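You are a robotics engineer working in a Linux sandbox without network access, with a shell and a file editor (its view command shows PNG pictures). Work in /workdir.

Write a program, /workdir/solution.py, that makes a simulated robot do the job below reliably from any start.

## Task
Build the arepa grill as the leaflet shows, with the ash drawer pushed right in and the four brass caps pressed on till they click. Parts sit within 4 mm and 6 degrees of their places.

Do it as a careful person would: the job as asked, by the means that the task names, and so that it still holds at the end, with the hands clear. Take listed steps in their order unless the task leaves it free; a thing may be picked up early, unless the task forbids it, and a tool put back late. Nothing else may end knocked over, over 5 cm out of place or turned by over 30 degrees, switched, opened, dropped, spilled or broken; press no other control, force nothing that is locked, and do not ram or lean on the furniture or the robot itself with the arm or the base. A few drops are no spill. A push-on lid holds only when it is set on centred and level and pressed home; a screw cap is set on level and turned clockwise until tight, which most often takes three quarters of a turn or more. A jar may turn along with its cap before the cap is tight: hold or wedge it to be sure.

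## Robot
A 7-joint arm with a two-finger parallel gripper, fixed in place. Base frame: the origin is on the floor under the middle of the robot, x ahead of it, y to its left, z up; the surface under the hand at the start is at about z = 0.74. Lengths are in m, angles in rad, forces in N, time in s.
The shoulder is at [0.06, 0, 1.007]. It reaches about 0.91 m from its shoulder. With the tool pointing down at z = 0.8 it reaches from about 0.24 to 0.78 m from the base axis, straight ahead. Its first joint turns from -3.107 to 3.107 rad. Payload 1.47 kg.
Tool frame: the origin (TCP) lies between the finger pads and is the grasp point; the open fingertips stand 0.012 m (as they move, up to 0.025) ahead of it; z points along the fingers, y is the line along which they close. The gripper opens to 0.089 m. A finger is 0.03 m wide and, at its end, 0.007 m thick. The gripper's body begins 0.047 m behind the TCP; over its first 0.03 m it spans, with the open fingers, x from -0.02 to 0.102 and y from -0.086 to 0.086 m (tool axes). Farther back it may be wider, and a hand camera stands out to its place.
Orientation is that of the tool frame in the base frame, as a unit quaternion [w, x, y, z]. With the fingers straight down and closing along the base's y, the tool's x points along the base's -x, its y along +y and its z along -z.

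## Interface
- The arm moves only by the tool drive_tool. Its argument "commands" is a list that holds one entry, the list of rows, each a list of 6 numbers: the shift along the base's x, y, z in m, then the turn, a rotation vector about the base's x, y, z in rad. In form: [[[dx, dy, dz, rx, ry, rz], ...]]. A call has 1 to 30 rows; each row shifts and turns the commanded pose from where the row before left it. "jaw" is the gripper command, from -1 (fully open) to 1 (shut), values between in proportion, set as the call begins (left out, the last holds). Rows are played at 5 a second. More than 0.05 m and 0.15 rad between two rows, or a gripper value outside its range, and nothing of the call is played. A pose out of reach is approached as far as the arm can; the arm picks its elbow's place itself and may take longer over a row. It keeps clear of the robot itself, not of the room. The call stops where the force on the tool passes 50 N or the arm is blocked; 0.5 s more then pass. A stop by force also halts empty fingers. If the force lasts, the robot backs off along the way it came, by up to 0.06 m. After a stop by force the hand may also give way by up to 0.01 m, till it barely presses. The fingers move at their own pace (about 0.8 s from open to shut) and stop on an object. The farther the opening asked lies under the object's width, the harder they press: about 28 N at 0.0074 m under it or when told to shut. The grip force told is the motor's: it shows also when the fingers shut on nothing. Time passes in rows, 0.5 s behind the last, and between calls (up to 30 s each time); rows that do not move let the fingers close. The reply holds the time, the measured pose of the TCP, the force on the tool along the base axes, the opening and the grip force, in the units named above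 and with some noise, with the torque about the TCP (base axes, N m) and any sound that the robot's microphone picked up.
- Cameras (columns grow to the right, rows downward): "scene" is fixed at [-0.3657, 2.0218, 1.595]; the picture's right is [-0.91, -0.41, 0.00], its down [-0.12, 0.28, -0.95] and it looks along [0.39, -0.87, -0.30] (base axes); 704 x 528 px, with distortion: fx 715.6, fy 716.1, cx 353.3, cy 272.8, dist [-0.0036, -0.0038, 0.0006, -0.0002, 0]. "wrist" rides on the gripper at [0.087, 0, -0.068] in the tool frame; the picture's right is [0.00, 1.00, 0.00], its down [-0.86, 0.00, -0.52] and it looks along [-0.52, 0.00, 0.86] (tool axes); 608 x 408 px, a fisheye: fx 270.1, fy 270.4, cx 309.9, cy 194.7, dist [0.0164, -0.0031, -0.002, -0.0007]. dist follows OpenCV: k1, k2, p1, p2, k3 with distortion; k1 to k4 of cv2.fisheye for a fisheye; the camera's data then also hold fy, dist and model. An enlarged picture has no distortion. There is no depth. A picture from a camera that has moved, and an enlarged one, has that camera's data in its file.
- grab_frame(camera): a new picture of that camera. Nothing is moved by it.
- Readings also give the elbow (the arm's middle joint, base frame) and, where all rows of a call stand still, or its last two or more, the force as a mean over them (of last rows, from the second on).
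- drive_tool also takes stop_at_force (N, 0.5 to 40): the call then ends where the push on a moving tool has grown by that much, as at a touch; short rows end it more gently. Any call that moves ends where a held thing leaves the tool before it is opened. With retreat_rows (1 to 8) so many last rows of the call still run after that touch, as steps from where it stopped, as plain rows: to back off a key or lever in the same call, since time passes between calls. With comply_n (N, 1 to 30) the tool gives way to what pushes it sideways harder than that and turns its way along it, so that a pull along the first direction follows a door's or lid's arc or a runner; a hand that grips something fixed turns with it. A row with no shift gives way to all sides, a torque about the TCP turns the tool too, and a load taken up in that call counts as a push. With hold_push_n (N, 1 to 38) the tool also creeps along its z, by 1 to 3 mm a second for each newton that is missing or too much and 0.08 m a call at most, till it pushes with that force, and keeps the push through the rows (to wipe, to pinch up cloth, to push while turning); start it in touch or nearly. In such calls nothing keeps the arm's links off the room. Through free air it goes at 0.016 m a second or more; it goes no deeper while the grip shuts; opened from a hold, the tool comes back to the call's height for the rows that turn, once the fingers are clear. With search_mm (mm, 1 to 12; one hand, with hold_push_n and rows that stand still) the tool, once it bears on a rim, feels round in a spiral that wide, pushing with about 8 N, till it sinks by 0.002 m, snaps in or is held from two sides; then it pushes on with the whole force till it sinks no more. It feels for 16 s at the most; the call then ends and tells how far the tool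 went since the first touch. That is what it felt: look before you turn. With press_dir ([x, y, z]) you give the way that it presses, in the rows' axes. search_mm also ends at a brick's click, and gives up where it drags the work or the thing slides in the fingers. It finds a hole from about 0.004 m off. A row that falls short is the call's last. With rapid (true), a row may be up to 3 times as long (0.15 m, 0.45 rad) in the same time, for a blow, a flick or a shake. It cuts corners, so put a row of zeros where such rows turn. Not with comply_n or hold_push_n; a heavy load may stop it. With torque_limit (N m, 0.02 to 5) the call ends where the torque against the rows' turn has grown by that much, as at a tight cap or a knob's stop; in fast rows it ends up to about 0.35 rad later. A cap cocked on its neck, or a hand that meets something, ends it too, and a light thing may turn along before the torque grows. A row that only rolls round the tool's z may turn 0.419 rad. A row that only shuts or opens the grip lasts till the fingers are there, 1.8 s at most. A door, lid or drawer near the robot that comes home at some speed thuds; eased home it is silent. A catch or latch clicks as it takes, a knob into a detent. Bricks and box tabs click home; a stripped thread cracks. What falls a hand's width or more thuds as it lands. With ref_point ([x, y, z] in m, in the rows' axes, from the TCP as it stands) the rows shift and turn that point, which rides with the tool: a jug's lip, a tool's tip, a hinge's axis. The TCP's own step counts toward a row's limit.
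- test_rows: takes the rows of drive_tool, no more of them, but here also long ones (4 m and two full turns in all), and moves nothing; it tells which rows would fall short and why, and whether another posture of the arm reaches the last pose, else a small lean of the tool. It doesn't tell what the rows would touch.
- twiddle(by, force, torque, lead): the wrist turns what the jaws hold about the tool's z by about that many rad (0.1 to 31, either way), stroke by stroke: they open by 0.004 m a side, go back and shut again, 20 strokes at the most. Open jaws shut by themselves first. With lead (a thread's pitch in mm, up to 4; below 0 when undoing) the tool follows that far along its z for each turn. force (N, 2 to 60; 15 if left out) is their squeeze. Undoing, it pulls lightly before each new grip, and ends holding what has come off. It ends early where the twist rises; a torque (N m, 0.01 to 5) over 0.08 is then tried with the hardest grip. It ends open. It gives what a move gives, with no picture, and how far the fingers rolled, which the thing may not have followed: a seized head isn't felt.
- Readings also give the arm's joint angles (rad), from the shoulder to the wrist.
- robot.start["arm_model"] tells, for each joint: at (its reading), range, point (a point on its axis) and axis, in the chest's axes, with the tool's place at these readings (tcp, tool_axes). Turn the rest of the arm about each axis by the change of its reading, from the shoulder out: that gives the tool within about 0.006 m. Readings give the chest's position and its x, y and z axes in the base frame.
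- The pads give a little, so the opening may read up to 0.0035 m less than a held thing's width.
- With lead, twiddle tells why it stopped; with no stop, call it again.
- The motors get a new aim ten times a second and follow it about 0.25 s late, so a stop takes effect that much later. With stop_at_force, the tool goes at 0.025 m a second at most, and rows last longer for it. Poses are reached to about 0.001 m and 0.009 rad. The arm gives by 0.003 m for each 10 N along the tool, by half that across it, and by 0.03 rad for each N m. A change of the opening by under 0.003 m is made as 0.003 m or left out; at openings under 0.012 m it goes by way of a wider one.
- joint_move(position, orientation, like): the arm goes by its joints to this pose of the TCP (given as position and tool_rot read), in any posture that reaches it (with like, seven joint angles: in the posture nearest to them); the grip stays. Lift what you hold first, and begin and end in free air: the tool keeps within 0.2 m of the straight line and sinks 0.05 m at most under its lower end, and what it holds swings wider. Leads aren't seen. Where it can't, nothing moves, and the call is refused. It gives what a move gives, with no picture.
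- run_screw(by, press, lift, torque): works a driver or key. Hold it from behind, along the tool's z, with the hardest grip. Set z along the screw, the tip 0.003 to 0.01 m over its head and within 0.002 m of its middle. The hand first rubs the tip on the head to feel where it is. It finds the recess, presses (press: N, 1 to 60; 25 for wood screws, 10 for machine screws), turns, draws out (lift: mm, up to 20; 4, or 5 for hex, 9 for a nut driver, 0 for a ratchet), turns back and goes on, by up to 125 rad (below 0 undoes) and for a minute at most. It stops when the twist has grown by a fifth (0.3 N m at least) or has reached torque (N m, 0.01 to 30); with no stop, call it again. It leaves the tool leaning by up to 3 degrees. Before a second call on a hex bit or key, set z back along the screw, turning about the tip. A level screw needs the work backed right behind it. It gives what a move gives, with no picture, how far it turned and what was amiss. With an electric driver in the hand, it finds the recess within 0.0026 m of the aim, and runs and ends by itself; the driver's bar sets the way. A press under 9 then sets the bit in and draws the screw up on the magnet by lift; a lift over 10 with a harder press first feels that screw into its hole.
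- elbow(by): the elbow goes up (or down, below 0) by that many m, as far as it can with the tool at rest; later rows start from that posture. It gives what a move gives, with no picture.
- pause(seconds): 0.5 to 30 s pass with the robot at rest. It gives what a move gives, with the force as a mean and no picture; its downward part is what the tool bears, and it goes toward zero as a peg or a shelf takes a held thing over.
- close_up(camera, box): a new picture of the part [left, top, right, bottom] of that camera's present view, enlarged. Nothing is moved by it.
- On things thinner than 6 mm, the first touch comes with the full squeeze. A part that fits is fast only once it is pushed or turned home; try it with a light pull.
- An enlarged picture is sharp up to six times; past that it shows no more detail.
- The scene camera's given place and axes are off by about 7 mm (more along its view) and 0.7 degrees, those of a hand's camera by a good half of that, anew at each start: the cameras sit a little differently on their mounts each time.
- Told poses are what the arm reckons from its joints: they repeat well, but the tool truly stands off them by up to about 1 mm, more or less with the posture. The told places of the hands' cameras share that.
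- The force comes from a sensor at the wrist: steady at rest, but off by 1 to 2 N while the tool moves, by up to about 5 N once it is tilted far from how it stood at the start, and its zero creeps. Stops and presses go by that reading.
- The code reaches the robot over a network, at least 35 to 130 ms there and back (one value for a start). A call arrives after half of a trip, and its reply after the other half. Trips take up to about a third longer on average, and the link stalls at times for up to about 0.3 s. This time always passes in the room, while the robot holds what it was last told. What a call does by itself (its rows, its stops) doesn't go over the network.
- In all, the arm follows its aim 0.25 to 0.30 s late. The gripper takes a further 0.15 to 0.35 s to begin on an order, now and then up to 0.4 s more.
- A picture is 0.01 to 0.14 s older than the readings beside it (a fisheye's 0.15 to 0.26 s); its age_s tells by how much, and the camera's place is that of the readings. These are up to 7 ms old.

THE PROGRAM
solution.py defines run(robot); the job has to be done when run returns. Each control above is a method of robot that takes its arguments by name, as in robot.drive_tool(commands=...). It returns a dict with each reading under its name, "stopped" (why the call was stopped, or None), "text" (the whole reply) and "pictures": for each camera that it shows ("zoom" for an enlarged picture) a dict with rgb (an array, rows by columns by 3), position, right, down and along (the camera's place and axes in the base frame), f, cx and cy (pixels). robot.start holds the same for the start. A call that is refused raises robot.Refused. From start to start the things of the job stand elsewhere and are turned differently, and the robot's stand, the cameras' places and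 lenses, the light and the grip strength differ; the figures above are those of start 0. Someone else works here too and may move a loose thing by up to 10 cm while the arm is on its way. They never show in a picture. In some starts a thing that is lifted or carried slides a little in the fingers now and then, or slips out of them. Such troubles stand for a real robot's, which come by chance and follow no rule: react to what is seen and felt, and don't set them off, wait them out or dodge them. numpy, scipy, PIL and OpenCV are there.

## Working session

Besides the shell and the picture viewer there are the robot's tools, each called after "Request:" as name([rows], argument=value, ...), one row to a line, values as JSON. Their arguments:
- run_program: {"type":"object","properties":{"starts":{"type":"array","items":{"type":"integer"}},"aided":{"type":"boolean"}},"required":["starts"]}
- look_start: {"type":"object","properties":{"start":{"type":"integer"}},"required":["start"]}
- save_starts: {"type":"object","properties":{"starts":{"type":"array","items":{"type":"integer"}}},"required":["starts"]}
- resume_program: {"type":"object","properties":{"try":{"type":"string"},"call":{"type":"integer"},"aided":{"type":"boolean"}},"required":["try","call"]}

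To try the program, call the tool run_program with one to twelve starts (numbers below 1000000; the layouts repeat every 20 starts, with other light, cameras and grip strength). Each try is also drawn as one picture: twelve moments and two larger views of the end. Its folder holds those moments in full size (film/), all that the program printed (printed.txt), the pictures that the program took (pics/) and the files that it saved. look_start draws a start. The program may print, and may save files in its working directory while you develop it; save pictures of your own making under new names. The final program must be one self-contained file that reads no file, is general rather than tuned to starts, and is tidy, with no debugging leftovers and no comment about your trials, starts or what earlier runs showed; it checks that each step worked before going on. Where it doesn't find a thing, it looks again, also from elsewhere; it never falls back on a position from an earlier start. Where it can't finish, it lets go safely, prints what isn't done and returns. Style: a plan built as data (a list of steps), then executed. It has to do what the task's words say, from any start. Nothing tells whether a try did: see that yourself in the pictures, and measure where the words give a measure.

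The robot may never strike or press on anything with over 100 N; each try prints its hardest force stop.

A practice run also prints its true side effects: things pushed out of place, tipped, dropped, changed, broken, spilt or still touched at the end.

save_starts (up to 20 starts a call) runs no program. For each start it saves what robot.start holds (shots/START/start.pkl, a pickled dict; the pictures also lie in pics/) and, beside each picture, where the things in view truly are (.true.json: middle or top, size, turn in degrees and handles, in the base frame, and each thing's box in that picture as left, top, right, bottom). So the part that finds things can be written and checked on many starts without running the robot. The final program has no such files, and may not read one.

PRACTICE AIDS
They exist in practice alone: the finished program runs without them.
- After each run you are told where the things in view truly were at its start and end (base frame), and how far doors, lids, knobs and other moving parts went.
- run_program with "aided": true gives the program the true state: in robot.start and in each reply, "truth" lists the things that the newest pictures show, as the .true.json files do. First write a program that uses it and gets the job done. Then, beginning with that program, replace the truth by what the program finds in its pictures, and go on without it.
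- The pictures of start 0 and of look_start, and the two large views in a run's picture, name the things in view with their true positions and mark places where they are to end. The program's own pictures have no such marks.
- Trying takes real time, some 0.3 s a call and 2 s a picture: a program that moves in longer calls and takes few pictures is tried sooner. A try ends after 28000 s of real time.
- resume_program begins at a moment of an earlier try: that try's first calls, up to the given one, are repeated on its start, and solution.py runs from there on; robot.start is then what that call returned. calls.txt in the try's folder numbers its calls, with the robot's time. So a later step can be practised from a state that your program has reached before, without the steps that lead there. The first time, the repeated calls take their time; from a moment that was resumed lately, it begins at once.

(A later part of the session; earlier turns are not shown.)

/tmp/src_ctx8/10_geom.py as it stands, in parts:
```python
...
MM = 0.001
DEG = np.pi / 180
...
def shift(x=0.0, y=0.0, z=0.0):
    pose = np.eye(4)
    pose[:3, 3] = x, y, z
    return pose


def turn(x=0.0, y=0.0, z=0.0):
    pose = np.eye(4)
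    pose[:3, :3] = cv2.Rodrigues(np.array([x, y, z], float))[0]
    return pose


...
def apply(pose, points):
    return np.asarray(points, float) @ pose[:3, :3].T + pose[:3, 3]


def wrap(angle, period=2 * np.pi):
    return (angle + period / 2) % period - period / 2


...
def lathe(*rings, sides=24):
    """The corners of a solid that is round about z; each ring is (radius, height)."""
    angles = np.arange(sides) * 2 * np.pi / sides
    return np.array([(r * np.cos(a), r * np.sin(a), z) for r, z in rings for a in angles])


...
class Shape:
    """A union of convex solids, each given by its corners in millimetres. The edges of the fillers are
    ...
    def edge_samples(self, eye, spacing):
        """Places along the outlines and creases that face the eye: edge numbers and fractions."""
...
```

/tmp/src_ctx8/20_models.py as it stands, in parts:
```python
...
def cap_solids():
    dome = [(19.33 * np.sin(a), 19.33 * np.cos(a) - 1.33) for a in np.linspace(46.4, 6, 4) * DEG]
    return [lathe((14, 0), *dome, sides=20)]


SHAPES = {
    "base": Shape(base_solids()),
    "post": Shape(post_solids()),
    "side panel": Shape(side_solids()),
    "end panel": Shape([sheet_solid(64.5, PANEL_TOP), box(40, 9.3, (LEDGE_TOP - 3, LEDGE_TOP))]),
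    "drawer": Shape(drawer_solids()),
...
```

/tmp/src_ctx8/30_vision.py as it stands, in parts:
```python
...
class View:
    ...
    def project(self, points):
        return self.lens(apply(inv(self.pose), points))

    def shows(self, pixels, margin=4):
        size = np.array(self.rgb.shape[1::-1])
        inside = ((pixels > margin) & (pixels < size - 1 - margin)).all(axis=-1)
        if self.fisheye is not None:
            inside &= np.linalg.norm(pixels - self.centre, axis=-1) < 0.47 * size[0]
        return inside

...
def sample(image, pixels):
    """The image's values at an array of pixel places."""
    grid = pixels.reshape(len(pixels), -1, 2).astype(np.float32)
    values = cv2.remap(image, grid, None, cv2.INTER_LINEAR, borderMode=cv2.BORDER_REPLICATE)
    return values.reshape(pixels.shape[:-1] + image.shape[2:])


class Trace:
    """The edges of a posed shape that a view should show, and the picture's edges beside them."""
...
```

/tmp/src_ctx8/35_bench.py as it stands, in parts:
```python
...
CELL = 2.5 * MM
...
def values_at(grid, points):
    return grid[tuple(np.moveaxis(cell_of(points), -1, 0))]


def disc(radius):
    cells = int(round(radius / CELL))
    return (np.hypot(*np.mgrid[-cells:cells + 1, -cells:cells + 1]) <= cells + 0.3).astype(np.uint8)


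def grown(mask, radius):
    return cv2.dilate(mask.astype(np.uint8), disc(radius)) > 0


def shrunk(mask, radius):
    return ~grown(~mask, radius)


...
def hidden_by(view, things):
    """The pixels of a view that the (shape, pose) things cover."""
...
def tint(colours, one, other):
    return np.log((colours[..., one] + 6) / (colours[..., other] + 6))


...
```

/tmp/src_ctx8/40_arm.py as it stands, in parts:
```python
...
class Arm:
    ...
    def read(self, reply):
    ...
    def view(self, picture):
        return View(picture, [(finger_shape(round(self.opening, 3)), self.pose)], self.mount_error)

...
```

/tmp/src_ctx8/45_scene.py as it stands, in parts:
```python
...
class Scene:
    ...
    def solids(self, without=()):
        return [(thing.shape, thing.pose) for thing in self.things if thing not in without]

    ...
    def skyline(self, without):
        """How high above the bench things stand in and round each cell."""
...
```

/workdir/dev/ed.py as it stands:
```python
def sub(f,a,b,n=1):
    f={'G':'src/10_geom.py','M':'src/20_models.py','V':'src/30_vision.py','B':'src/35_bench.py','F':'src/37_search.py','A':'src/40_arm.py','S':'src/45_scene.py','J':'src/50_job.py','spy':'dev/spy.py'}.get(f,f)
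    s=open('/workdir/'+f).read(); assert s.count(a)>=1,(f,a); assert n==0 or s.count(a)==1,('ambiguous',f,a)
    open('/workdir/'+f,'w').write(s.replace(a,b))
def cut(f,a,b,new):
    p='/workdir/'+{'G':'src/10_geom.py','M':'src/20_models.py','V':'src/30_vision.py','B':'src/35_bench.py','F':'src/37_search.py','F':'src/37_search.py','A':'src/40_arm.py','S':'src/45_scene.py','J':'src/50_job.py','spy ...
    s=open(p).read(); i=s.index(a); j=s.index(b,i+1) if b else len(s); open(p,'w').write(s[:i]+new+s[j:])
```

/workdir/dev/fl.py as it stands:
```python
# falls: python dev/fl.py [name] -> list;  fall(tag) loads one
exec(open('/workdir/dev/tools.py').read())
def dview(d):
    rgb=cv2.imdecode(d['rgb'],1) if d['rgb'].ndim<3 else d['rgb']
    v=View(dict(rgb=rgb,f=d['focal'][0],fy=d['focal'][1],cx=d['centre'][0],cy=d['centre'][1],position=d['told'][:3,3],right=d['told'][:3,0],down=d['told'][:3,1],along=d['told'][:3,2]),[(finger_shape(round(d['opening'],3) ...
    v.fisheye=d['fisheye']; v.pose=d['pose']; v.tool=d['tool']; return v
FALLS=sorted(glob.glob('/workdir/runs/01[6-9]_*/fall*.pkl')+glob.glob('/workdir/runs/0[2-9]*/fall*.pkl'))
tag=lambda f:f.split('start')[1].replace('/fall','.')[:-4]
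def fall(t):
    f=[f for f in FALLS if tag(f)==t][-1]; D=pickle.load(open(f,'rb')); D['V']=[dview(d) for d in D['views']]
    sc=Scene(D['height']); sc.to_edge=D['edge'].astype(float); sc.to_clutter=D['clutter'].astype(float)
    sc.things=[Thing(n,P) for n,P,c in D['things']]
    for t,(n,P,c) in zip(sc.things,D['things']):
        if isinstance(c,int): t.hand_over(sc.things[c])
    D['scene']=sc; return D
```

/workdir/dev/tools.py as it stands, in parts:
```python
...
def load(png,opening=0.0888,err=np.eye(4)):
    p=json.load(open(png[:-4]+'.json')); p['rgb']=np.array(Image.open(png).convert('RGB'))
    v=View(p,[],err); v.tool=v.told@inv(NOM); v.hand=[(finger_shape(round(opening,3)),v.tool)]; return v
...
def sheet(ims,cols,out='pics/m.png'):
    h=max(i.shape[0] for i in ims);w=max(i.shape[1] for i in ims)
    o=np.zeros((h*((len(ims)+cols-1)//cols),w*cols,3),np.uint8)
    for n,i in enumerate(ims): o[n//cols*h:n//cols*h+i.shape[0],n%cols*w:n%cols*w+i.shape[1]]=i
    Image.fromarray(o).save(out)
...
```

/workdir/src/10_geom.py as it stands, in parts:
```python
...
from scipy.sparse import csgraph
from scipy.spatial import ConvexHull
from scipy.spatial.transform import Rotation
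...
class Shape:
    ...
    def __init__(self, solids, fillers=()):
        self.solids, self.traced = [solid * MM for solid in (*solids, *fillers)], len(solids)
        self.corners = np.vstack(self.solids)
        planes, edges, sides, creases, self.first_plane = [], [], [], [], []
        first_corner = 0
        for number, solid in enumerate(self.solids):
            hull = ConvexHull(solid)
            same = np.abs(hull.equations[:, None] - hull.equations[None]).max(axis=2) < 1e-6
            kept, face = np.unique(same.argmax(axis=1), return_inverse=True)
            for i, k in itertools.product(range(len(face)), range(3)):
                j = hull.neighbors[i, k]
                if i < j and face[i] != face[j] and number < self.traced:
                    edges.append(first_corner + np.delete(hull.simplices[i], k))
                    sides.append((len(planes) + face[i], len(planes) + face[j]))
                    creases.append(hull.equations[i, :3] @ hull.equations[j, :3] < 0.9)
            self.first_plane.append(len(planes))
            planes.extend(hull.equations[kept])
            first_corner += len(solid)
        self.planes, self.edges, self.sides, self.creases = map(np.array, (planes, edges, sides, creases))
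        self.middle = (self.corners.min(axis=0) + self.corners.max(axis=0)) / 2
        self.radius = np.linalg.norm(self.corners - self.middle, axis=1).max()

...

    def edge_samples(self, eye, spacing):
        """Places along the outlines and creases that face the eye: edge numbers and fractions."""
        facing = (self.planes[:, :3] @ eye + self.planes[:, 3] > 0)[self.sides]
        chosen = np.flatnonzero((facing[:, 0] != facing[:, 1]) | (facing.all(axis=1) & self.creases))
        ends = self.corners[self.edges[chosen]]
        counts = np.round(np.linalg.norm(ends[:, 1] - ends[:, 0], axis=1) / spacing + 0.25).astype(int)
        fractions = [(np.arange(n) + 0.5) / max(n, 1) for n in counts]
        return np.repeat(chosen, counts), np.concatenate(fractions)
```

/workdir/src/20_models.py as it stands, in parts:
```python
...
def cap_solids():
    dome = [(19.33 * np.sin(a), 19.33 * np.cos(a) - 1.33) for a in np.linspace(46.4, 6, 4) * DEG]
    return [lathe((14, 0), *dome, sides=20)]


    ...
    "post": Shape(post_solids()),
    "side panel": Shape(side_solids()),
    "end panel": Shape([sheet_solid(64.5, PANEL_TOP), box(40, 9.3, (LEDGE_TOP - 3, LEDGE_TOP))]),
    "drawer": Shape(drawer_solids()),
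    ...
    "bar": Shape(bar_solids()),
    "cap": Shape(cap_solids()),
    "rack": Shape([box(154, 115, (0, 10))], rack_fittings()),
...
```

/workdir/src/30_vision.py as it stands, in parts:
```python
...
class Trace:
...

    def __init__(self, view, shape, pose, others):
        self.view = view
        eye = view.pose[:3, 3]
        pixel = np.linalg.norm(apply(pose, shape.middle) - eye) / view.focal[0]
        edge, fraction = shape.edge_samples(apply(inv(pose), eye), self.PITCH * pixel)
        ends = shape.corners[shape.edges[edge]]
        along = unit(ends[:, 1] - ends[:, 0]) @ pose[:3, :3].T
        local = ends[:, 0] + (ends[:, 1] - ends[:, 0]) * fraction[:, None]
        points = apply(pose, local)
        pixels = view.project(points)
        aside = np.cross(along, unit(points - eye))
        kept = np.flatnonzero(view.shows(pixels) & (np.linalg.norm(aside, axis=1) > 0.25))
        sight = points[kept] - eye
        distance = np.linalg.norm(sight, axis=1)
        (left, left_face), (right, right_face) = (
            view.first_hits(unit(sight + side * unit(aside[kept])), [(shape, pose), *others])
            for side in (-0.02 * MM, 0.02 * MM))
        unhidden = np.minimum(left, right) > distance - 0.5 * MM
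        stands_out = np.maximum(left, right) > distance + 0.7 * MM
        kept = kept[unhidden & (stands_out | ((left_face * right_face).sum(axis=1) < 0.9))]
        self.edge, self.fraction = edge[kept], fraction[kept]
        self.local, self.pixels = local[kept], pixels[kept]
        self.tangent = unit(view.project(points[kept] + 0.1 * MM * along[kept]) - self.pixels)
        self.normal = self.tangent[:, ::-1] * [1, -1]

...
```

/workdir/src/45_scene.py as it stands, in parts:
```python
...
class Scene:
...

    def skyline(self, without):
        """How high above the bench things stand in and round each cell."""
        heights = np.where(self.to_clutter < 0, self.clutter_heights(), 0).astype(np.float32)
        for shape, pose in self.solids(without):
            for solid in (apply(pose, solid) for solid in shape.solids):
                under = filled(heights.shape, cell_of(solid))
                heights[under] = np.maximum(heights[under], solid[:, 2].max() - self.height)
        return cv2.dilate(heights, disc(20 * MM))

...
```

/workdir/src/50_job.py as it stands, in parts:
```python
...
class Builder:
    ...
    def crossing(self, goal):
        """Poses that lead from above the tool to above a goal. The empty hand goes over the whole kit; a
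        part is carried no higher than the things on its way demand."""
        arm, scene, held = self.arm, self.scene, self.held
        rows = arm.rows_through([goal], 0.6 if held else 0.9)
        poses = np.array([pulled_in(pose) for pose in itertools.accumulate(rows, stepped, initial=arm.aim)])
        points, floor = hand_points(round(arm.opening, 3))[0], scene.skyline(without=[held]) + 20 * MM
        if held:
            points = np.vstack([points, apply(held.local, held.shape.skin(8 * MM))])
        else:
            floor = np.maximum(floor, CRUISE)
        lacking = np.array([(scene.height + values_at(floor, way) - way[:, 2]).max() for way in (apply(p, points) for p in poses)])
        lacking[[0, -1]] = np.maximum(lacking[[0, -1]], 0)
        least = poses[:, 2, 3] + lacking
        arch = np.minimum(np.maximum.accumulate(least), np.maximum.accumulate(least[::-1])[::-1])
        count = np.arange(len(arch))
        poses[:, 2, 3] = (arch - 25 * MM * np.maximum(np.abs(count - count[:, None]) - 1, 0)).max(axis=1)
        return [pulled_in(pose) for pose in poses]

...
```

```bash
cd /workdir; python - <<'EOF'
exec(open('dev/ed.py').read())
sub('G',"if i < j and face[i] != face[j] and number < self.traced:","if i < j and face[i] != face[j]:")
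sub('G',"planes, edges, sides, creases, self.first_plane = [], [], [], [], []","planes, edges, sides, creases, plain, self.first_plane = [], [], [], [], [], []")
sub('G',"""hull.equations[j, :3] < 0.9)
""","""hull.equations[j, :3] < 0.9)
                    plain.append(number < self.traced)
""")
sub('G',"self.planes, self.edges, self.sides, self.creases = map(np.array, (planes, edges, sides, creases))",
 "self.planes, self.edges, self.sides, self.creases, self.plain = map(np.array, (planes, edges, sides, creases, plain))")
sub('G',"def edge_samples(self, eye, spacing):","def edge_samples(self, eye, spacing, fillers):")
sub('G',"chosen = np.flatnonzero((facing[:, 0] != facing[:, 1]) | (facing.all(axis=1) & self.creases))",
 "chosen = np.flatnonzero(((facing[:, 0] != facing[:, 1]) | (facing.all(axis=1) & self.creases)) & (self.plain | fillers))")
sub('V',"def __init__(self, view, shape, pose, others):\n        self.view = view","def __init__(self, view, shape, pose, others, fillers=False):\n        self.view = view")
sub('V',"self.PITCH * pixel)","self.PITCH * pixel, fillers)")
sub('V',"self.local, self.pixels = local[kept], pixels[kept]","self.local, self.along, self.pixels = local[kept], along[kept], pixels[kept]")
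sub('G',"from scipy.spatial import ConvexHull","from scipy.spatial import ConvexHull, cKDTree")
sub('M',"return [lathe((14, 0), *dome, sides=20)]","return [lathe((14, 0), *dome, sides=20), lathe((4.2, -0.1), (4.2, 1), sides=8)]")
sub('M',"Shape(cap_solids())","Shape(cap_solids())")
EOF
cat > src/37_search.py <<'EOF'

# ----------------------------------------------------------------------- parts that have fallen

def resting(name, x=0, y=0):
    """A part's pose, turned by so many degrees, with its middle over the origin and its lowest point on it."""
    shape, pose = SHAPES[name], turn(x * DEG, y * DEG)
    return shift(*-apply(pose, shape.middle)[:2], -apply(pose, shape.corners)[:, 2].min()) @ pose


# The ways in which each part can lie on level ground.
RESTS = {name: [resting(name, *angles) for angles in turns] for name, turns in {
    "post": [(0, 90)], "side panel": [(90, 0)], "end panel": [(90, 0)], "drawer": [(0, 0), (180, 0)],
    "grate": [(0, 0), (180, 0)], "bar": [(0, 0)], "cap": [(0, 0), (0, 90), (0, 180)]}.items()}


class Overhead(View):
    """A view redrawn as if the camera had looked straight down, with the edges in it that none of the known
    (shape, pose) things explains."""

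    SIZE, SLANTS = 600, 12

    def __init__(self, view, known):
        half, focal = self.SIZE / 2, view.focal[0]
        rays = np.dstack([*(np.mgrid[:self.SIZE, :self.SIZE][::-1] - half) / focal, np.ones((self.SIZE, self.SIZE))])
        pixels = view.project(rays * [1, -1, -1] + view.pose[:3, 3])
        picture = dict(rgb=sample(view.rgb, pixels), f=focal, cx=half, cy=half, position=view.pose[:3, 3],
                       right=[1, 0, 0], down=[0, -1, 0], along=[0, 0, -1])
        super().__init__(picture, [], np.eye(4))
        self.seen = view.shows(pixels) & ~grown(hidden_by(self, view.hand), 2 * CELL)
        light = ndimage.gaussian_filter(self.rgb.mean(axis=2), 2) + 25
        slope = (self.slopes[0] + 1j * self.slopes[1]) / light[..., None]
        slope = np.sqrt(ndimage.gaussian_filter((slope ** 2).mean(axis=2), 0.8))
        parts = [np.rint(1000 * part).astype(np.int16) for part in (slope.real, slope.imag)]
        rows, columns = np.nonzero(self.seen & (cv2.Canny(*parts, 20, 35, L2gradient=True) > 0))
        slant = np.angle(slope[rows, columns]) + np.pi / 2
        marks = [np.zeros((1, 4))]
        for thing in known:
            trace = Trace(self, *thing, [other for other in known if other is not thing], fillers=True)
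            marks += [self.marks(trace.pixels + run * trace.tangent, np.angle(trace.tangent @ [1, 1j])) for run in (-4, -2, 0, 2, 4)]
        new = cKDTree(np.vstack(marks)).query(self.marks(np.column_stack([columns, rows]), slant))[0] > 2.5
        self.gaps = []
        for number in range(self.SLANTS):
            alike = new & (np.abs(wrap(slant - number * np.pi / self.SLANTS, np.pi)) < 14 * DEG)
            empty = np.ones((self.SIZE, self.SIZE), np.uint8)
            empty[rows[alike], columns[alike]] = 0
            self.gaps.append(np.minimum(cv2.distanceTransform(empty, cv2.DIST_L2, 5), 99))

    @staticmethod
    def marks(pixels, slants):
        return np.column_stack([pixels, 2.5 * np.cos(2 * slants), 2.5 * np.sin(2 * slants)])

    def field(self, blur):
        """For each slant and pixel: how much nearer such an edge runs than is usual thereabouts."""
        near = [np.exp(-gap ** 2 / (2 * blur ** 2)) for gap in self.gaps]
        return np.array([(some - cv2.blur(some, (31, 31))) * self.seen for some in near], np.float32)

    def borne_out(self, field, points, along):
        """The field's values for edges that run through the points in the given directions."""
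        x, y, z = points - self.pose[:3, 3, None, None].astype(np.float32)
        slant = np.arctan2(along[1] * z - along[2] * y, along[2] * x - along[0] * z)
        column, row = (np.clip(self.focal[0] * part / z + self.SIZE / 2 + 0.5, 0, self.SIZE - 1).astype(int) for part in (-x, y))
        return field[np.rint(slant * self.SLANTS / np.pi).astype(int) % self.SLANTS, row, column]


def search(name, views, known, ground, around, radius):
    """The likeliest poses of a part that has come to rest on the ground, a grid of heights, within some
    radius of a place: (merit, pose) pairs, the best first."""
    shape, rng = SHAPES[name], np.random.default_rng(0)
    overheads = [Overhead(view, known) for view in views]
    fields = {blur: [view.field(blur) for view in overheads] for blur in (4.0, 2.5, 1.5, 1.0)}
    eye, found = overheads[0].pose[:3, 3], []
    for rest in RESTS[name]:
        centred = shift(*-apply(rest, shape.middle)) @ rest
        trace = Trace(overheads[0], shape, shift(*eye - [0, 0, 6 * shape.radius]) @ centred, [])
        few = rng.permutation(len(trace.local))[:60]
        outline, along = apply(centred, trace.local[few]), trace.along[few]
        skin = apply(centred, shape.skin(shape.radius / 5))
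        skin = skin[np.argsort(skin[:, 2] + 0.003 * rng.random(len(skin)))[:40]]
        size = np.ptp(outline, axis=0)[:2] / 2

        def placed(tries, points, offset):
            turns = Rotation.from_euler("xyz", tries[:, 3:]).as_matrix().astype(np.float32)
            return np.moveaxis(turns @ points.T.astype(np.float32) + offset * tries[:, :3, None].astype(np.float32), 1, 0)

        def rated(tries, blur):
            merits = []
            for some in np.array_split(tries, len(tries) // 5000 + 1):
                points, directions = placed(some, outline, 1), placed(some, along, 0)
                merits.append(sum(view.borne_out(field, points, directions).mean(axis=1) for view, field in zip(overheads, fields[blur])))
            return np.concatenate(merits) / len(views)

        count = 150000
        tries = np.zeros((count, 6))
        tries[:, :2] = around + radius * rng.uniform(-1, 1, (count, 2)) * rng.random((count, 1)) ** 0.3
        tries[:, 3:5] = rng.laplace(0, 9 * DEG, (count, 2)) * (rng.random((count, 1)) < 0.7)
        tries[:, 5] = rng.uniform(-np.pi, np.pi, count)
        for some in np.array_split(tries, 20):
            points = np.moveaxis(placed(some, skin, 1), 0, -1)
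            some[:, 2] = (values_at(ground, points) - points[..., 2]).max(axis=1)
        scale = np.r_[1, 1, 1.5, 1 / np.maximum(size[::-1], 0.02) * 1.5, 1 / np.hypot(*size)] * MM
        for blur in np.repeat(list(fields), 3):
            merit = rated(tries, blur)
            order = np.argsort(-merit)[:4000]
            seeds, merit = tries[order], merit[order]
            places, left, chosen = seeds / scale, np.ones(len(seeds), bool), []
            while left.any() and len(chosen) < 15 * blur + 10:
                chosen.append(left.argmax())
                left &= np.linalg.norm(places - places[chosen[-1]], axis=1) > 14
            seeds, merit = seeds[chosen], merit[chosen]
            steps = rng.standard_normal((200, len(seeds), 6)) * rng.choice([0, 0.6, 1.5], (200, len(seeds), 6))
            tries = np.vstack([seeds, *(seeds + steps * scale * blur)])
        for value, seed in zip(merit, seeds):
            pose = shift(*seed[:3])
            pose[:3, :3] = Rotation.from_euler("xyz", seed[3:]).as_matrix()
            found.append((value, pose @ centred))
    return sorted(found, key=lambda pair: -pair[0])
EOF
python - <<'EOF'
exec(open('/workdir/dev/ed.py').read())
sub('S','''    def skyline(self, without):
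        """How high above the bench things stand in and round each cell."""''','''    def relief(self, without):
        """How high above the bench things stand in each cell."""''')
sub('S',"return cv2.dilate(heights, disc(20 * MM))","return heights")
sub('J',"scene.skyline(without=[held]) + 20 * MM","cv2.dilate(scene.relief(without=[held]), disc(20 * MM)) + 20 * MM")
EOF
cat > dev/f2.py <<'EOF'
# python dev/f2.py name|tags -> search results vs truth
exec(open('/workdir/dev/fl.py').read())
import time
def go(t,show=False):
    D=fall(t); sc=D['scene']; sh=SHAPES[D['name']]; t0=time.time()
    r=search(D['name'],D['V'][:3],sc.solids(),sc.relief([])+sc.height,apply(D['pose'],sh.middle)[:2],0.17)
    cs=np.array([apply(p,sh.middle) for m,p in r]); s=''
    if D['true']:
        e=np.linalg.norm(cs-D['true']['centre'],axis=1)*1000; k=np.flatnonzero(e<12)
        s=f"tilt {D['true']['tilt']} "+(f"rank {k[0]} merit {r[k[0]][0]:.2f} err {e[k[0]]:.1f}" if len(k) else f'MISSED ({e.min():.0f})')
    print(t,D['name'],f'{time.time()-t0:.0f}s',' '.join(f'{m:.2f}' for m,p in r[:4]),s,flush=True); return D,r
if __name__=='__main__':
    ts=[]
    for a in sys.argv[1:]: ts+=[a] if a[0].isdigit() else [tag(f) for f in FALLS if a in pickle.load(open(f,'rb'))['name']]
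    for t in ts: go(t)
EOF
export OMP_NUM_THREADS=1 OPENBLAS_NUM_THREADS=1; (python dev/f2.py post > /tmp/a.txt 2>&1 &  python dev/f2.py bar > /tmp/b.txt 2>&1; wait); cat /tmp/a.txt /tmp/b.txt
```

```text
44.01 post 6s 0.49 0.49 0.49 0.49 tilt 93 MISSED (90)
44.02 post 6s 0.44 0.44 0.43 0.42 tilt 95 MISSED (63)
46.01 post 5s 0.46 0.46 0.45 0.44 tilt 0 MISSED (82)
46.02 post 4s 0.50 0.43 0.39 0.37 tilt 84 rank 0 merit 0.50 err 0.4
46.03 post 6s 0.62 0.58 0.54 0.54 tilt 0 MISSED (90)
46.04 post 6s 0.57 0.45 0.40 0.39 tilt 93 rank 0 merit 0.57 err 0.8
53.01 post 6s 0.58 0.58 0.57 0.56 tilt 0 MISSED (117)
53.02 post 6s 0.53 0.52 0.50 0.50 tilt 90 MISSED (125)
53.03 post 4s 0.50 0.50 0.49 0.48 tilt 90 rank 4 merit 0.46 err 1.3
53.04 post 7s 0.58 0.57 0.54 0.53 tilt 81 MISSED (133)
56.01 post 8s 0.53 0.52 0.52 0.52 tilt 90 rank 11 merit 0.49 err 2.0
56.02 post 8s 0.56 0.55 0.54 0.53 tilt 90 rank 7 merit 0.52 err 2.2
58.01 post 5s 0.49 0.48 0.46 0.45 tilt 90 MISSED (91)
58.02 post 4s 0.49 0.47 0.47 0.46 tilt 113 MISSED (83)
58.03 post 4s 0.53 0.53 0.53 0.53 tilt 0 MISSED (101)
58.04 post 4s 0.57 0.54 0.54 0.53 tilt 90 rank 15 merit 0.50 err 2.4
40.01 bar 4s 0.55 0.55 0.54 0.54 tilt 28 MISSED (183)
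40.02 bar 5s 0.63 0.62 0.61 0.60 tilt 12 MISSED (172)
40.03 bar 4s 0.61 0.60 0.54 0.54 
41.01 bar 3s 0.63 0.62 0.62 0.61 tilt 57 MISSED (93)
41.02 bar 3s 0.64 0.63 0.63 0.62 tilt 12 MISSED (171)
41.03 bar 4s 0.69 0.69 0.68 0.65 tilt 35 MISSED (126)
42.01 bar 4s 0.68 0.68 0.67 0.66 tilt 50 MISSED (89)
42.02 bar 3s 0.61 0.53 0.52 0.51 tilt 114 rank 0 merit 0.61 err 8.7
42.03 bar 3s 0.66 0.66 0.60 0.60 tilt 39 MISSED (63)
43.01 bar 3s 0.68 0.67 0.66 0.66 tilt 47 MISSED (190)
43.02 bar 3s 0.47 0.47 0.46 0.46 tilt 11 rank 17 merit 0.38 err 3.0
43.03 bar 4s 0.47 0.46 0.46 0.46 
46.07 bar 4s 0.61 0.60 0.60 0.60 tilt 176 rank 1 merit 0.60 err 1.2
46.08 bar 3s 0.70 0.70 0.70 0.70 tilt 39 MISSED (57)
47.01 bar 5s 0.74 0.73 0.72 0.72 tilt 13 MISSED (154)
47.02 bar 4s 0.66 0.66 0.65 0.63 tilt 167 MISSED (75)
47.03 bar 4s 0.65 0.63 0.62 0.61 
50.01 bar 4s 0.75 0.73 0.71 0.71 tilt 48 MISSED (104)
50.02 bar 5s 0.59 0.55 0.55 0.55 tilt 52 MISSED (217)
50.03 bar 6s 0.55 0.54 0.53 0.53 
53.07 bar 6s 0.78 0.77 0.76 0.75 tilt 11 MISSED (112)
53.08 bar 5s 0.79 0.78 0.75 0.75 tilt 83 MISSED (142)
58.07 bar 4s 0.68 0.67 0.67 0.67 tilt 155 MISSED (717)
58.08 bar 3s 0.83 0.82 0.80 0.80 tilt 21 MISSED (103)
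```

```bash
cd /workdir; cat > dev/f3.py <<'EOF'
# python dev/f3.py tags -> overhead edges + best candidates
exec(open('/workdir/dev/f2.py').read().rsplit("if __name",1)[0])
ims=[]
for t in sys.argv[1:]:
    D,r=go(t); sh=SHAPES[D['name']]
    for v in D['V'][:3]:
        o=Overhead(v,D['scene'].solids()); im=(255*(o.rgb/255.)**0.75*.8).astype(np.uint8).copy(); im[np.min(o.gaps,axis=0)==0]=(255,255,0)
        for (m,p),c in zip(r[:3],((255,0,0),(255,0,255),(0,0,255))):
            cv2.polylines(im,[cv2.convexHull(o.project(apply(p,sh.corners)).astype(np.int32))],True,c,1)
        if D['true']: cv2.drawMarker(im,tuple(int(x) for x in o.project(np.array([D['true']['centre']]))[0]),(0,255,0),0,12,2)
        cv2.putText(im,t,(5,15),0,.5,(255,255,255),1); ims.append(im)
sheet(ims,3)
EOF
python dev/f3.py 44.02 47.01
```

```text
44.02 post 6s 0.44 0.44 0.43 0.42 tilt 95 MISSED (63)
47.01 bar 5s 0.74 0.73 0.72 0.72 tilt 13 MISSED (154)
```

View /workdir/pics/m.png

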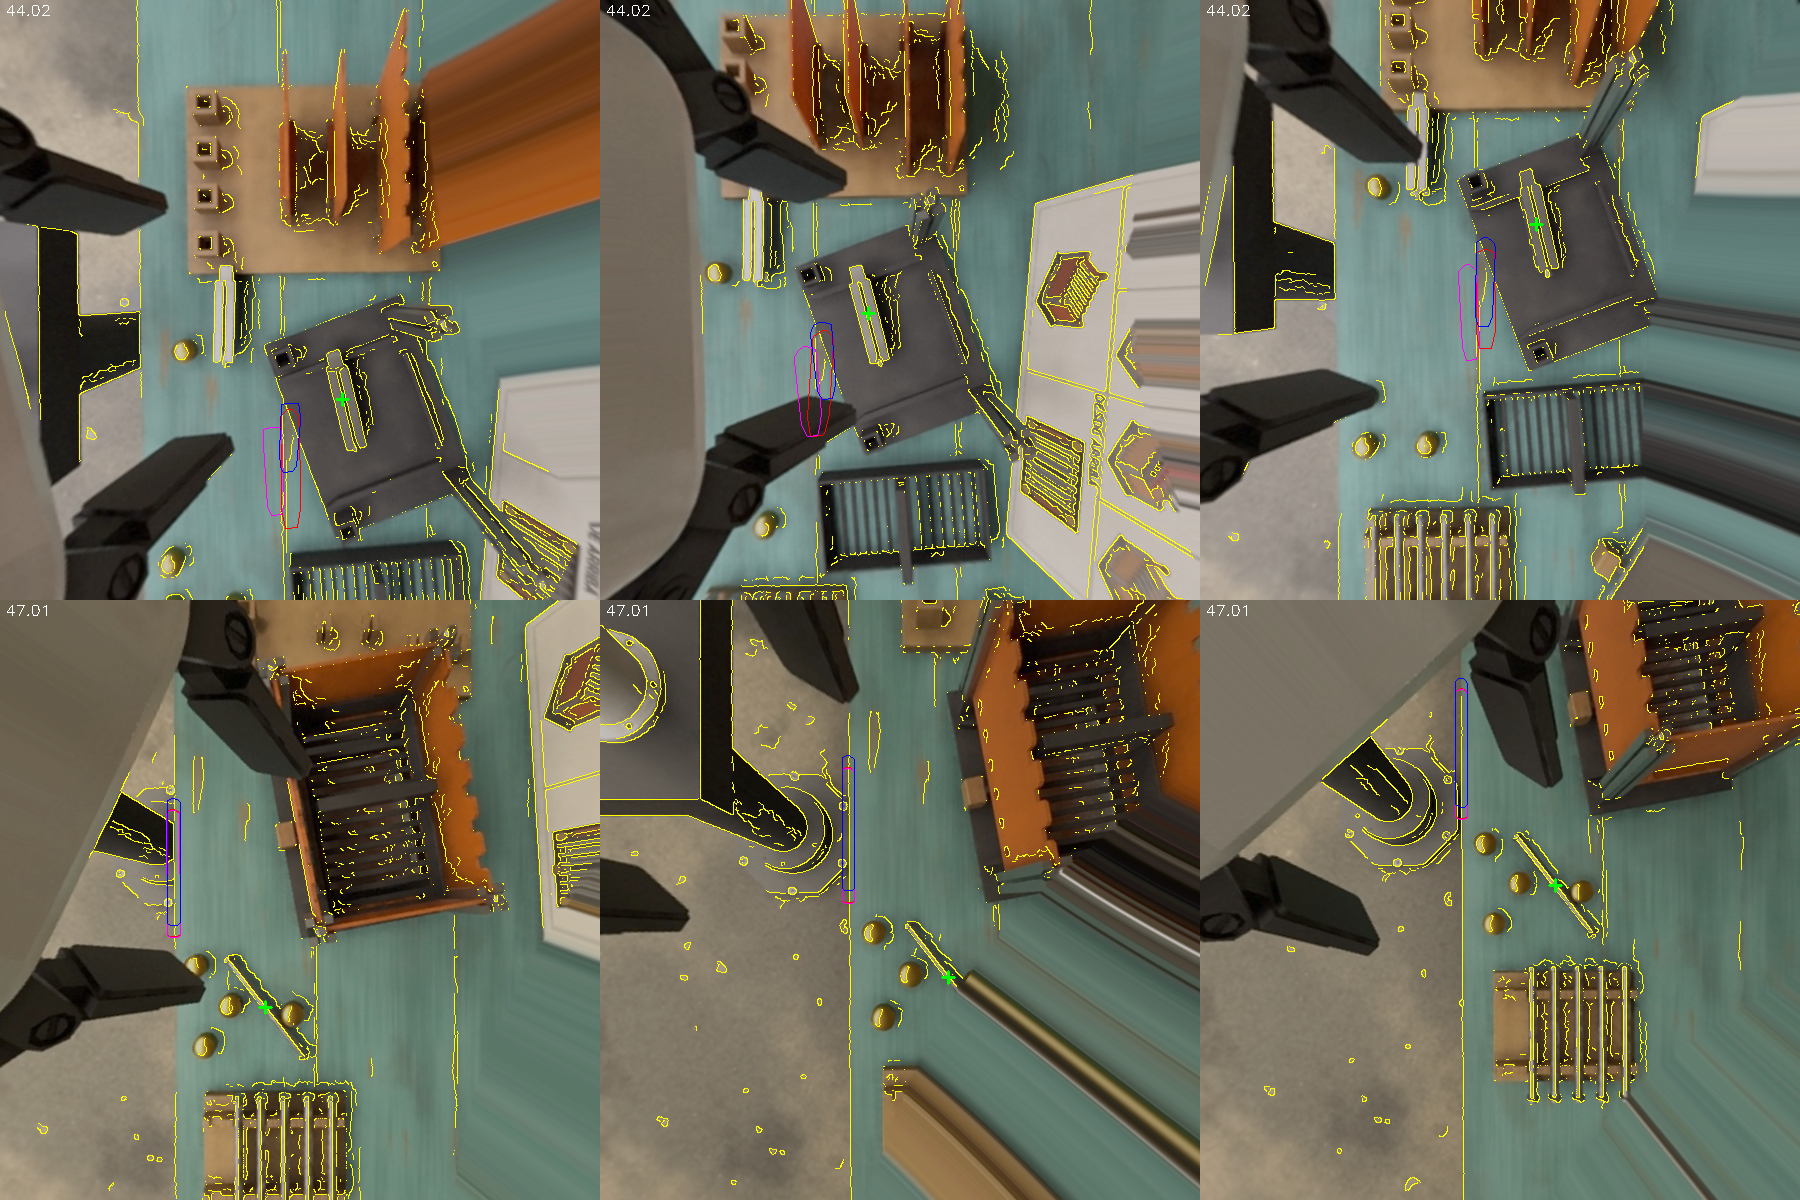

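```bash
cd /workdir; python - <<'EOF'
exec(open('/workdir/dev/ed.py').read())
sub('F',"tries[:, 3:5] = rng.laplace(0, 9 * DEG, (count, 2)) * (rng.random((count, 1)) < 0.7)","tries[:, 3:5] = rng.laplace(0, 9 * DEG, (count, 2)) * (rng.random((count, 1)) < 0.7) * tilts")
sub('F',"        count = 150000\n","        count, tilts = 150000, size[::-1] > 0.02\n")
sub('F',"* rng.choice([0, 0.6, 1.5], (200, len(seeds), 6))","* rng.choice([0, 0.6, 1.5], (200, len(seeds), 6)) * np.r_[1, 1, 1, tilts, 1]")
EOF
export OMP_NUM_THREADS=1 OPENBLAS_NUM_THREADS=1; (python dev/f2.py post drawer grate panel > /tmp/a.txt 2>&1 &  python dev/f2.py bar > /tmp/b.txt 2>&1; wait); cat /tmp/a.txt /tmp/b.txt
```

```text
44.01 post 5s 0.38 0.29 0.28 0.27 tilt 93 rank 0 merit 0.38 err 4.9
44.02 post 5s 0.39 0.38 0.37 0.34 tilt 95 rank 1 merit 0.38 err 1.6
46.01 post 6s 0.42 0.39 0.38 0.37 tilt 0 MISSED (69)
46.02 post 6s 0.52 0.41 0.31 0.30 tilt 84 rank 0 merit 0.52 err 0.6
46.03 post 6s 0.46 0.46 0.46 0.45 tilt 0 MISSED (63)
46.04 post 6s 0.57 0.46 0.34 0.33 tilt 93 rank 0 merit 0.57 err 0.5
53.01 post 6s 0.31 0.31 0.30 0.29 tilt 0 MISSED (79)
53.02 post 6s 0.40 0.33 0.33 0.30 tilt 90 rank 0 merit 0.40 err 1.0
53.03 post 6s 0.48 0.43 0.40 0.36 tilt 90 rank 0 merit 0.48 err 1.0
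53.04 post 6s 0.50 0.39 0.37 0.36 tilt 81 rank 4 merit 0.35 err 2.8
56.01 post 6s 0.44 0.38 0.33 0.32 tilt 90 rank 0 merit 0.44 err 1.5
56.02 post 6s 0.50 0.46 0.40 0.38 tilt 90 rank 0 merit 0.50 err 2.2
58.01 post 7s 0.41 0.32 0.32 0.28 tilt 90 rank 0 merit 0.41 err 1.3
58.02 post 7s 0.44 0.40 0.31 0.31 tilt 113 rank 0 merit 0.44 err 2.8
58.03 post 6s 0.47 0.39 0.38 0.33 tilt 0 MISSED (162)
58.04 post 6s 0.51 0.41 0.36 0.36 tilt 90 rank 0 merit 0.51 err 0.8
44.07 drawer 11s 0.41 0.36 0.33 0.32 tilt 17 rank 0 merit 0.41 err 4.4
56.07 drawer 11s 0.49 0.46 0.41 0.41 tilt 13 rank 0 merit 0.49 err 6.1
44.08 grate 12s 0.23 0.21 0.20 0.19 tilt 18 rank 0 merit 0.23 err 2.0
56.08 grate 11s 0.30 0.28 0.26 0.25 tilt 15 rank 0 merit 0.30 err 1.3
44.03 side panel 5s 0.45 0.34 0.33 0.32 tilt 80 rank 0 merit 0.45 err 2.6
44.04 side panel 5s 0.40 0.31 0.28 0.27 tilt 77 rank 0 merit 0.40 err 1.0
44.05 end panel 7s 0.35 0.35 0.28 0.27 tilt 90 rank 0 merit 0.35 err 1.1
44.06 end panel 6s 0.41 0.36 0.31 0.30 tilt 3 MISSED (35)
46.05 side panel 6s 0.37 0.31 0.31 0.29 tilt 90 MISSED (32)
46.06 end panel 7s 0.27 0.26 0.25 0.24 tilt 3 rank 2 merit 0.25 err 9.0
53.05 side panel 5s 0.19 0.13 0.12 0.12 tilt 59 MISSED (260)
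53.06 end panel 5s 0.59 0.47 0.35 0.33 tilt 81 rank 0 merit 0.59 err 0.5
56.03 side panel 6s 0.58 0.41 0.40 0.37 tilt 90 rank 0 merit 0.58 err 0.6
56.04 side panel 5s 0.48 0.34 0.32 0.32 tilt 3 MISSED (81)
56.05 end panel 5s 0.60 0.31 0.30 0.30 tilt 69 rank 0 merit 0.60 err 2.0
56.06 end panel 5s 0.64 0.55 0.35 0.35 tilt 99 rank 0 merit 0.64 err 1.1
58.05 side panel 6s 0.38 0.33 0.33 0.31 tilt 97 rank 0 merit 0.38 err 5.4
58.06 end panel 6s 0.62 0.47 0.36 0.35 tilt 84 rank 0 merit 0.62 err 0.4
40.01 bar 5s 0.42 0.41 0.39 0.38 tilt 28 MISSED (28)
40.02 bar 5s 0.32 0.30 0.30 0.29 tilt 12 MISSED (110)
40.03 bar 5s 0.35 0.33 0.33 0.33 
41.01 bar 5s 0.33 0.32 0.32 0.32 tilt 57 MISSED (101)
41.02 bar 4s 0.37 0.34 0.34 0.34 tilt 12 MISSED (162)
41.03 bar 5s 0.35 0.34 0.34 0.33 tilt 35 MISSED (125)
42.01 bar 5s 0.39 0.39 0.29 0.28 tilt 50 rank 0 merit 0.39 err 9.8
42.02 bar 5s 0.47 0.46 0.45 0.45 tilt 114 rank 0 merit 0.47 err 6.9
42.03 bar 4s 0.46 0.44 0.43 0.42 tilt 39 rank 4 merit 0.41 err 6.9
43.01 bar 5s 0.36 0.35 0.33 0.33 tilt 47 rank 0 merit 0.36 err 8.7
43.02 bar 5s 0.41 0.40 0.39 0.38 tilt 11 rank 4 merit 0.38 err 4.2
43.03 bar 5s 0.35 0.34 0.34 0.32 
46.07 bar 4s 0.49 0.49 0.49 0.48 tilt 176 rank 6 merit 0.33 err 2.6
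46.08 bar 4s 0.55 0.54 0.33 0.32 tilt 39 rank 0 merit 0.55 err 8.2
47.01 bar 5s 0.45 0.45 0.42 0.41 tilt 13 rank 0 merit 0.45 err 6.5
47.02 bar 5s 0.53 0.48 0.46 0.44 tilt 167 rank 3 merit 0.44 err 7.5
47.03 bar 5s 0.54 0.53 0.42 0.42 
50.01 bar 5s 0.43 0.42 0.39 0.39 tilt 48 rank 1 merit 0.42 err 7.9
50.02 bar 5s 0.39 0.39 0.38 0.30 tilt 52 rank 1 merit 0.39 err 1.0
50.03 bar 5s 0.54 0.51 0.51 0.49 
53.07 bar 4s 0.39 0.39 0.37 0.35 tilt 11 rank 3 merit 0.35 err 1.0
53.08 bar 4s 0.42 0.36 0.36 0.35 tilt 83 rank 14 merit 0.32 err 6.5
58.07 bar 4s 0.36 0.36 0.36 0.36 tilt 155 MISSED (713)
58.08 bar 4s 0.52 0.51 0.48 0.46 tilt 21 rank 0 merit 0.52 err 9.3
```

```bash
cd /workdir; cat > src/37_search.py <<'EOF'

# ----------------------------------------------------------------------- parts that have fallen

def resting(name, x=0, y=0):
    """A part's pose, turned by so many degrees, with its middle over the origin and its lowest point on it."""
    shape, pose = SHAPES[name], turn(x * DEG, y * DEG)
    return shift(*-apply(pose, shape.middle)[:2], -apply(pose, shape.corners)[:, 2].min()) @ pose


# The ways in which each part can lie on level ground.
RESTS = {name: [resting(name, *angles) for angles in turns] for name, turns in {
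    "post": [(0, 90)], "side panel": [(90, 0)], "end panel": [(90, 0)], "drawer": [(0, 0), (180, 0)],
    "grate": [(0, 0), (180, 0)], "bar": [(0, 0)], "cap": [(0, 0), (0, 90), (0, 180)]}.items()}


class Overhead(View):
    """A view of the bench, redrawn as if the camera had looked straight down, with the edges in it that
    belong neither to the bench's paint nor to a known thing."""

    SIZE, SLANTS = 600, 12

    def __init__(self, view, scene, known):
        half, focal, eye = self.SIZE / 2, view.focal[0], view.pose[:3, 3]
        places = np.dstack([*(np.mgrid[:self.SIZE, :self.SIZE][::-1] - half) / focal, np.ones((self.SIZE, self.SIZE))])
        places = eye + places * [1, -1, -1] * (eye[2] - scene.height)
        pixels = view.project(places)
        super().__init__(dict(rgb=sample(view.rgb, pixels), f=focal, cx=half, cy=half, position=eye,
                              right=[1, 0, 0], down=[0, -1, 0], along=[0, 0, -1]), [], np.eye(4))
        self.seen = (view.shows(pixels) & ~grown(hidden_by(self, view.hand), 2 * CELL)
                     & (values_at(np.minimum(scene.to_edge, scene.to_clutter), places) > 8 * MM))
        self.colours = cv2.GaussianBlur(self.rgb.astype(np.float32), (0, 0), 1)
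        slope = (self.slopes[0] + 1j * self.slopes[1]) / (self.colours.mean(axis=2, keepdims=True) + 25)
        slope = np.sqrt(ndimage.gaussian_filter((slope ** 2).mean(axis=2), 0.8))
        parts = [np.rint(1000 * part).astype(np.int16) for part in (slope.real, slope.imag)]
        redness = tint(self.colours, 0, 1)
        painted = redness < 0.42 * np.percentile(redness[self.seen], 10)
        painted = shrunk(shrunk(grown(painted, CELL), CELL), CELL)
        rows, columns = np.nonzero(self.seen & ~painted & (cv2.Canny(*parts, 20, 35, L2gradient=True) > 0))
        slant = np.angle(slope[rows, columns]) + np.pi / 2
        marks = [np.zeros((1, 4))]
        for thing in known:
            trace = Trace(self, *thing, [other for other in known if other is not thing], fillers=True)
            marks += [self.marks(trace.pixels + run * trace.tangent, np.angle(trace.tangent @ [1, 1j])) for run in (-4, -2, 0, 2, 4)]
        new = cKDTree(np.vstack(marks)).query(self.marks(np.column_stack([columns, rows]), slant))[0] > 2.5
        self.gaps = []
        for number in range(self.SLANTS):
            alike = new & (np.abs(wrap(slant - number * np.pi / self.SLANTS, np.pi)) < 14 * DEG)
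            empty = np.ones((self.SIZE, self.SIZE), np.uint8)
            empty[rows[alike], columns[alike]] = 0
            self.gaps.append(np.minimum(cv2.distanceTransform(empty, cv2.DIST_L2, 5), 99))

    @staticmethod
    def marks(pixels, slants):
        return np.column_stack([pixels, 2.5 * np.cos(2 * slants), 2.5 * np.sin(2 * slants)])

    def field(self, blur):
        """For each slant and pixel: how much nearer such an edge runs than is usual thereabouts."""
        near = [np.exp(-gap ** 2 / (2 * blur ** 2)) for gap in self.gaps]
        return np.array([(some - cv2.blur(some, (31, 31))) * self.seen for some in near], np.float32)

    def borne_out(self, field, points, along):
        """The field's values for edges that run through the points in the given directions."""
        x, y, z = points - self.pose[:3, 3, None, None].astype(np.float32)
        slant = np.arctan2(along[1] * z - along[2] * y, along[2] * x - along[0] * z)
        column, row = (np.clip(self.focal[0] * part / z + self.SIZE / 2 + 0.5, 0, self.SIZE - 1).astype(int) for part in (-x, y))
        return field[np.rint(slant * self.SLANTS / np.pi).astype(int) % self.SLANTS, row, column]


def search(name, views, scene, known, ground, around, radius):
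    """The likeliest poses of a part that has come to rest on the ground, a grid of heights, within some
    radius of a place: (merit, pose) pairs, the best first."""
    shape, rng = SHAPES[name], np.random.default_rng(0)
    overheads = [Overhead(view, scene, known) for view in views]
    fields = {blur: [view.field(blur) for view in overheads] for blur in (4.0, 2.5, 1.5, 1.2)}
    eye, found = overheads[0].pose[:3, 3], []
    for rest in RESTS[name]:
        centred = shift(*-apply(rest, shape.middle)) @ rest
        trace = Trace(overheads[0], shape, shift(*eye - [0, 0, 6 * shape.radius]) @ centred, [])
        few = rng.permutation(len(trace.local))[:60]
        outline, along = apply(centred, trace.local[few]), trace.along[few]
        skin = apply(centred, shape.skin(shape.radius / 5))
        skin = skin[np.argsort(skin[:, 2] + 0.003 * rng.random(len(skin)))[:40]]
        size = np.ptp(outline, axis=0)[:2] / 2
        side = outline[:, size.argmin()] > 0

        def placed(tries, points, offset):
            turns = Rotation.from_euler("xyz", tries[:, 3:]).as_matrix().astype(np.float32)
            return np.moveaxis(turns @ points.T.astype(np.float32) + offset * tries[:, :3, None].astype(np.float32), 1, 0)

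        def rated(tries, blur):
            merits = []
            for some in np.array_split(tries, len(tries) // 5000 + 1):
                points, directions = placed(some, outline, 1), placed(some, along, 0)
                values = sum(view.borne_out(field, points, directions) for view, field in zip(overheads, fields[blur]))
                one, other = values[:, side].mean(axis=1), values[:, ~side].mean(axis=1)
                merits.append((one + other) / 2 - np.abs(one - other) / 4)
            return np.concatenate(merits) / len(views)

        count, tilts = 150000, size[::-1] > 0.02
        tries = np.zeros((count, 6))
        tries[:, :2] = around + radius * rng.uniform(-1, 1, (count, 2)) * rng.random((count, 1)) ** 0.3
        tries[:, 3:5] = rng.laplace(0, 9 * DEG, (count, 2)) * (rng.random((count, 1)) < 0.7) * tilts
        tries[:, 5] = rng.uniform(-np.pi, np.pi, count)
        for some in np.array_split(tries, 20):
            points = np.moveaxis(placed(some, skin, 1), 0, -1)
            some[:, 2] = (values_at(ground, points) - points[..., 2]).max(axis=1)
        scale = np.r_[1, 1, 1.5, 1 / np.maximum(size[::-1], 0.02) * 1.5, 1 / np.hypot(*size)] * MM
        for blur in np.repeat(list(fields), 3):
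            merit = rated(tries, blur)
            order = np.argsort(-merit)[:4000]
            seeds, merit = tries[order], merit[order]
            places, left, chosen = seeds / scale, np.ones(len(seeds), bool), []
            while left.any() and len(chosen) < 15 * blur + 10:
                chosen.append(left.argmax())
                left &= np.linalg.norm(places - places[chosen[-1]], axis=1) > 14
            seeds, merit = seeds[chosen], merit[chosen]
            steps = rng.standard_normal((200, len(seeds), 6)) * rng.choice([0, 0.6, 1.5], (200, len(seeds), 6)) * np.r_[1, 1, 1, tilts, 1]
            tries = np.vstack([seeds, *(seeds + steps * scale * blur)])
        for value, seed in zip(merit, seeds):
            pose = shift(*seed[:3])
            pose[:3, :3] = Rotation.from_euler("xyz", seed[3:]).as_matrix()
            found.append((value, pose @ centred))
    return sorted(found, key=lambda pair: -pair[0])
EOF
sed -i "s/D\['V'\]\[:3\],sc.solids()/D['V'][:3],sc,sc.solids()/" dev/f2.py; sed -i "s/Overhead(v,D\['scene'\].solids())/Overhead(v,D['scene'],D['scene'].solids())/" dev/f3.py
export OMP_NUM_THREADS=1 OPENBLAS_NUM_THREADS=1; (python dev/f2.py post  > /tmp/a.txt 2>&1 &  python dev/f2.py bar > /tmp/b.txt 2>&1; wait); cat /tmp/a.txt /tmp/b.txt | grep tilt | grep -v "tilt 0"
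```

```text
44.01 post 6s 0.40 0.29 0.29 0.28 tilt 93 rank 0 merit 0.40 err 4.4
44.02 post 6s 0.38 0.37 0.30 0.27 tilt 95 rank 1 merit 0.37 err 2.5
46.02 post 5s 0.50 0.36 0.28 0.27 tilt 84 rank 0 merit 0.50 err 1.2
46.04 post 5s 0.55 0.40 0.32 0.30 tilt 93 rank 0 merit 0.55 err 0.8
53.02 post 6s 0.36 0.30 0.28 0.22 tilt 90 rank 0 merit 0.36 err 1.5
53.03 post 6s 0.42 0.34 0.33 0.32 tilt 90 MISSED (29)
53.04 post 6s 0.35 0.30 0.27 0.24 tilt 81 rank 0 merit 0.35 err 3.1
56.01 post 5s 0.27 0.27 0.26 0.25 tilt 90 rank 0 merit 0.27 err 3.2
56.02 post 6s 0.46 0.37 0.30 0.29 tilt 90 rank 0 merit 0.46 err 1.8
58.01 post 6s 0.31 0.26 0.25 0.21 tilt 90 rank 0 merit 0.31 err 2.2
58.02 post 5s 0.47 0.39 0.32 0.31 tilt 113 rank 0 merit 0.47 err 2.3
58.04 post 4s 0.49 0.39 0.38 0.37 tilt 90 rank 0 merit 0.49 err 2.7
40.01 bar 5s 0.32 0.32 0.31 0.29 tilt 28 rank 0 merit 0.32 err 3.6
40.02 bar 4s 0.29 0.28 0.28 0.28 tilt 12 MISSED (190)
41.01 bar 4s 0.39 0.38 0.33 0.30 tilt 57 rank 14 merit 0.23 err 7.6
41.02 bar 4s 0.30 0.29 0.26 0.26 tilt 12 rank 11 merit 0.24 err 5.8
41.03 bar 4s 0.28 0.27 0.27 0.27 tilt 35 MISSED (121)
42.01 bar 4s 0.38 0.33 0.33 0.32 tilt 50 rank 1 merit 0.33 err 8.0
42.02 bar 5s 0.22 0.21 0.21 0.21 tilt 114 rank 13 merit 0.18 err 6.2
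42.03 bar 5s 0.25 0.25 0.25 0.24 tilt 39 rank 20 merit 0.20 err 1.9
43.01 bar 4s 0.41 0.38 0.35 0.35 tilt 47 rank 0 merit 0.41 err 4.0
43.02 bar 4s 0.44 0.43 0.42 0.40 tilt 11 rank 2 merit 0.42 err 2.8
46.07 bar 4s 0.37 0.37 0.37 0.36 tilt 176 rank 4 merit 0.34 err 2.2
46.08 bar 4s 0.24 0.22 0.22 0.22 tilt 39 rank 3 merit 0.22 err 6.5
47.01 bar 4s 0.29 0.23 0.22 0.21 tilt 13 rank 4 merit 0.21 err 11.1
47.02 bar 4s 0.25 0.24 0.23 0.22 tilt 167 rank 6 merit 0.21 err 9.4
50.01 bar 5s 0.48 0.47 0.47 0.46 tilt 48 rank 1 merit 0.47 err 5.1
50.02 bar 4s 0.43 0.42 0.40 0.39 tilt 52 rank 0 merit 0.43 err 6.0
53.07 bar 3s 0.33 0.31 0.30 0.29 tilt 11 rank 0 merit 0.33 err 2.7
53.08 bar 3s 0.36 0.36 0.35 0.35 tilt 83 rank 4 merit 0.35 err 7.0
58.07 bar 3s 0.42 0.40 0.35 0.34 tilt 155 MISSED (775)
58.08 bar 3s 0.22 0.21 0.20 0.19 tilt 21 rank 4 merit 0.19 err 8.9
```

```bash
cd /workdir; cat > dev/f4.py <<'EOF'
# crops round the true place: python dev/f4.py tags
exec(open('/workdir/dev/fl.py').read())
ims=[]
for t in sys.argv[1:]:
    D=fall(t); c=np.array([D['true']['centre']])
    o=Overhead(D['V'][0],D['scene'],D['scene'].solids()); u=o.project(c)[0]
    im=(255*(o.rgb/255.)**0.75).astype(np.uint8).copy(); im2=im.copy(); im2[np.min(o.gaps,axis=0)==0]=(255,255,0)
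    for i in (im,im2): ims.append(cv2.resize(cv2.getRectSubPix(i,(200,200),tuple(map(float,u))),(300,300),interpolation=cv2.INTER_CUBIC))
    z=D['V'][3]; ims.append(cv2.resize((255*(z.rgb/255.)**0.75).astype(np.uint8),(300,300),interpolation=cv2.INTER_AREA))
    cv2.putText(ims[-1],t,(5,15),0,.5,(255,255,0),1)
sheet(ims,6)
EOF
python dev/f4.py 42.02 46.08 58.08 41.03 53.03 40.02 47.02 41.02
```

```text
(no output)
```

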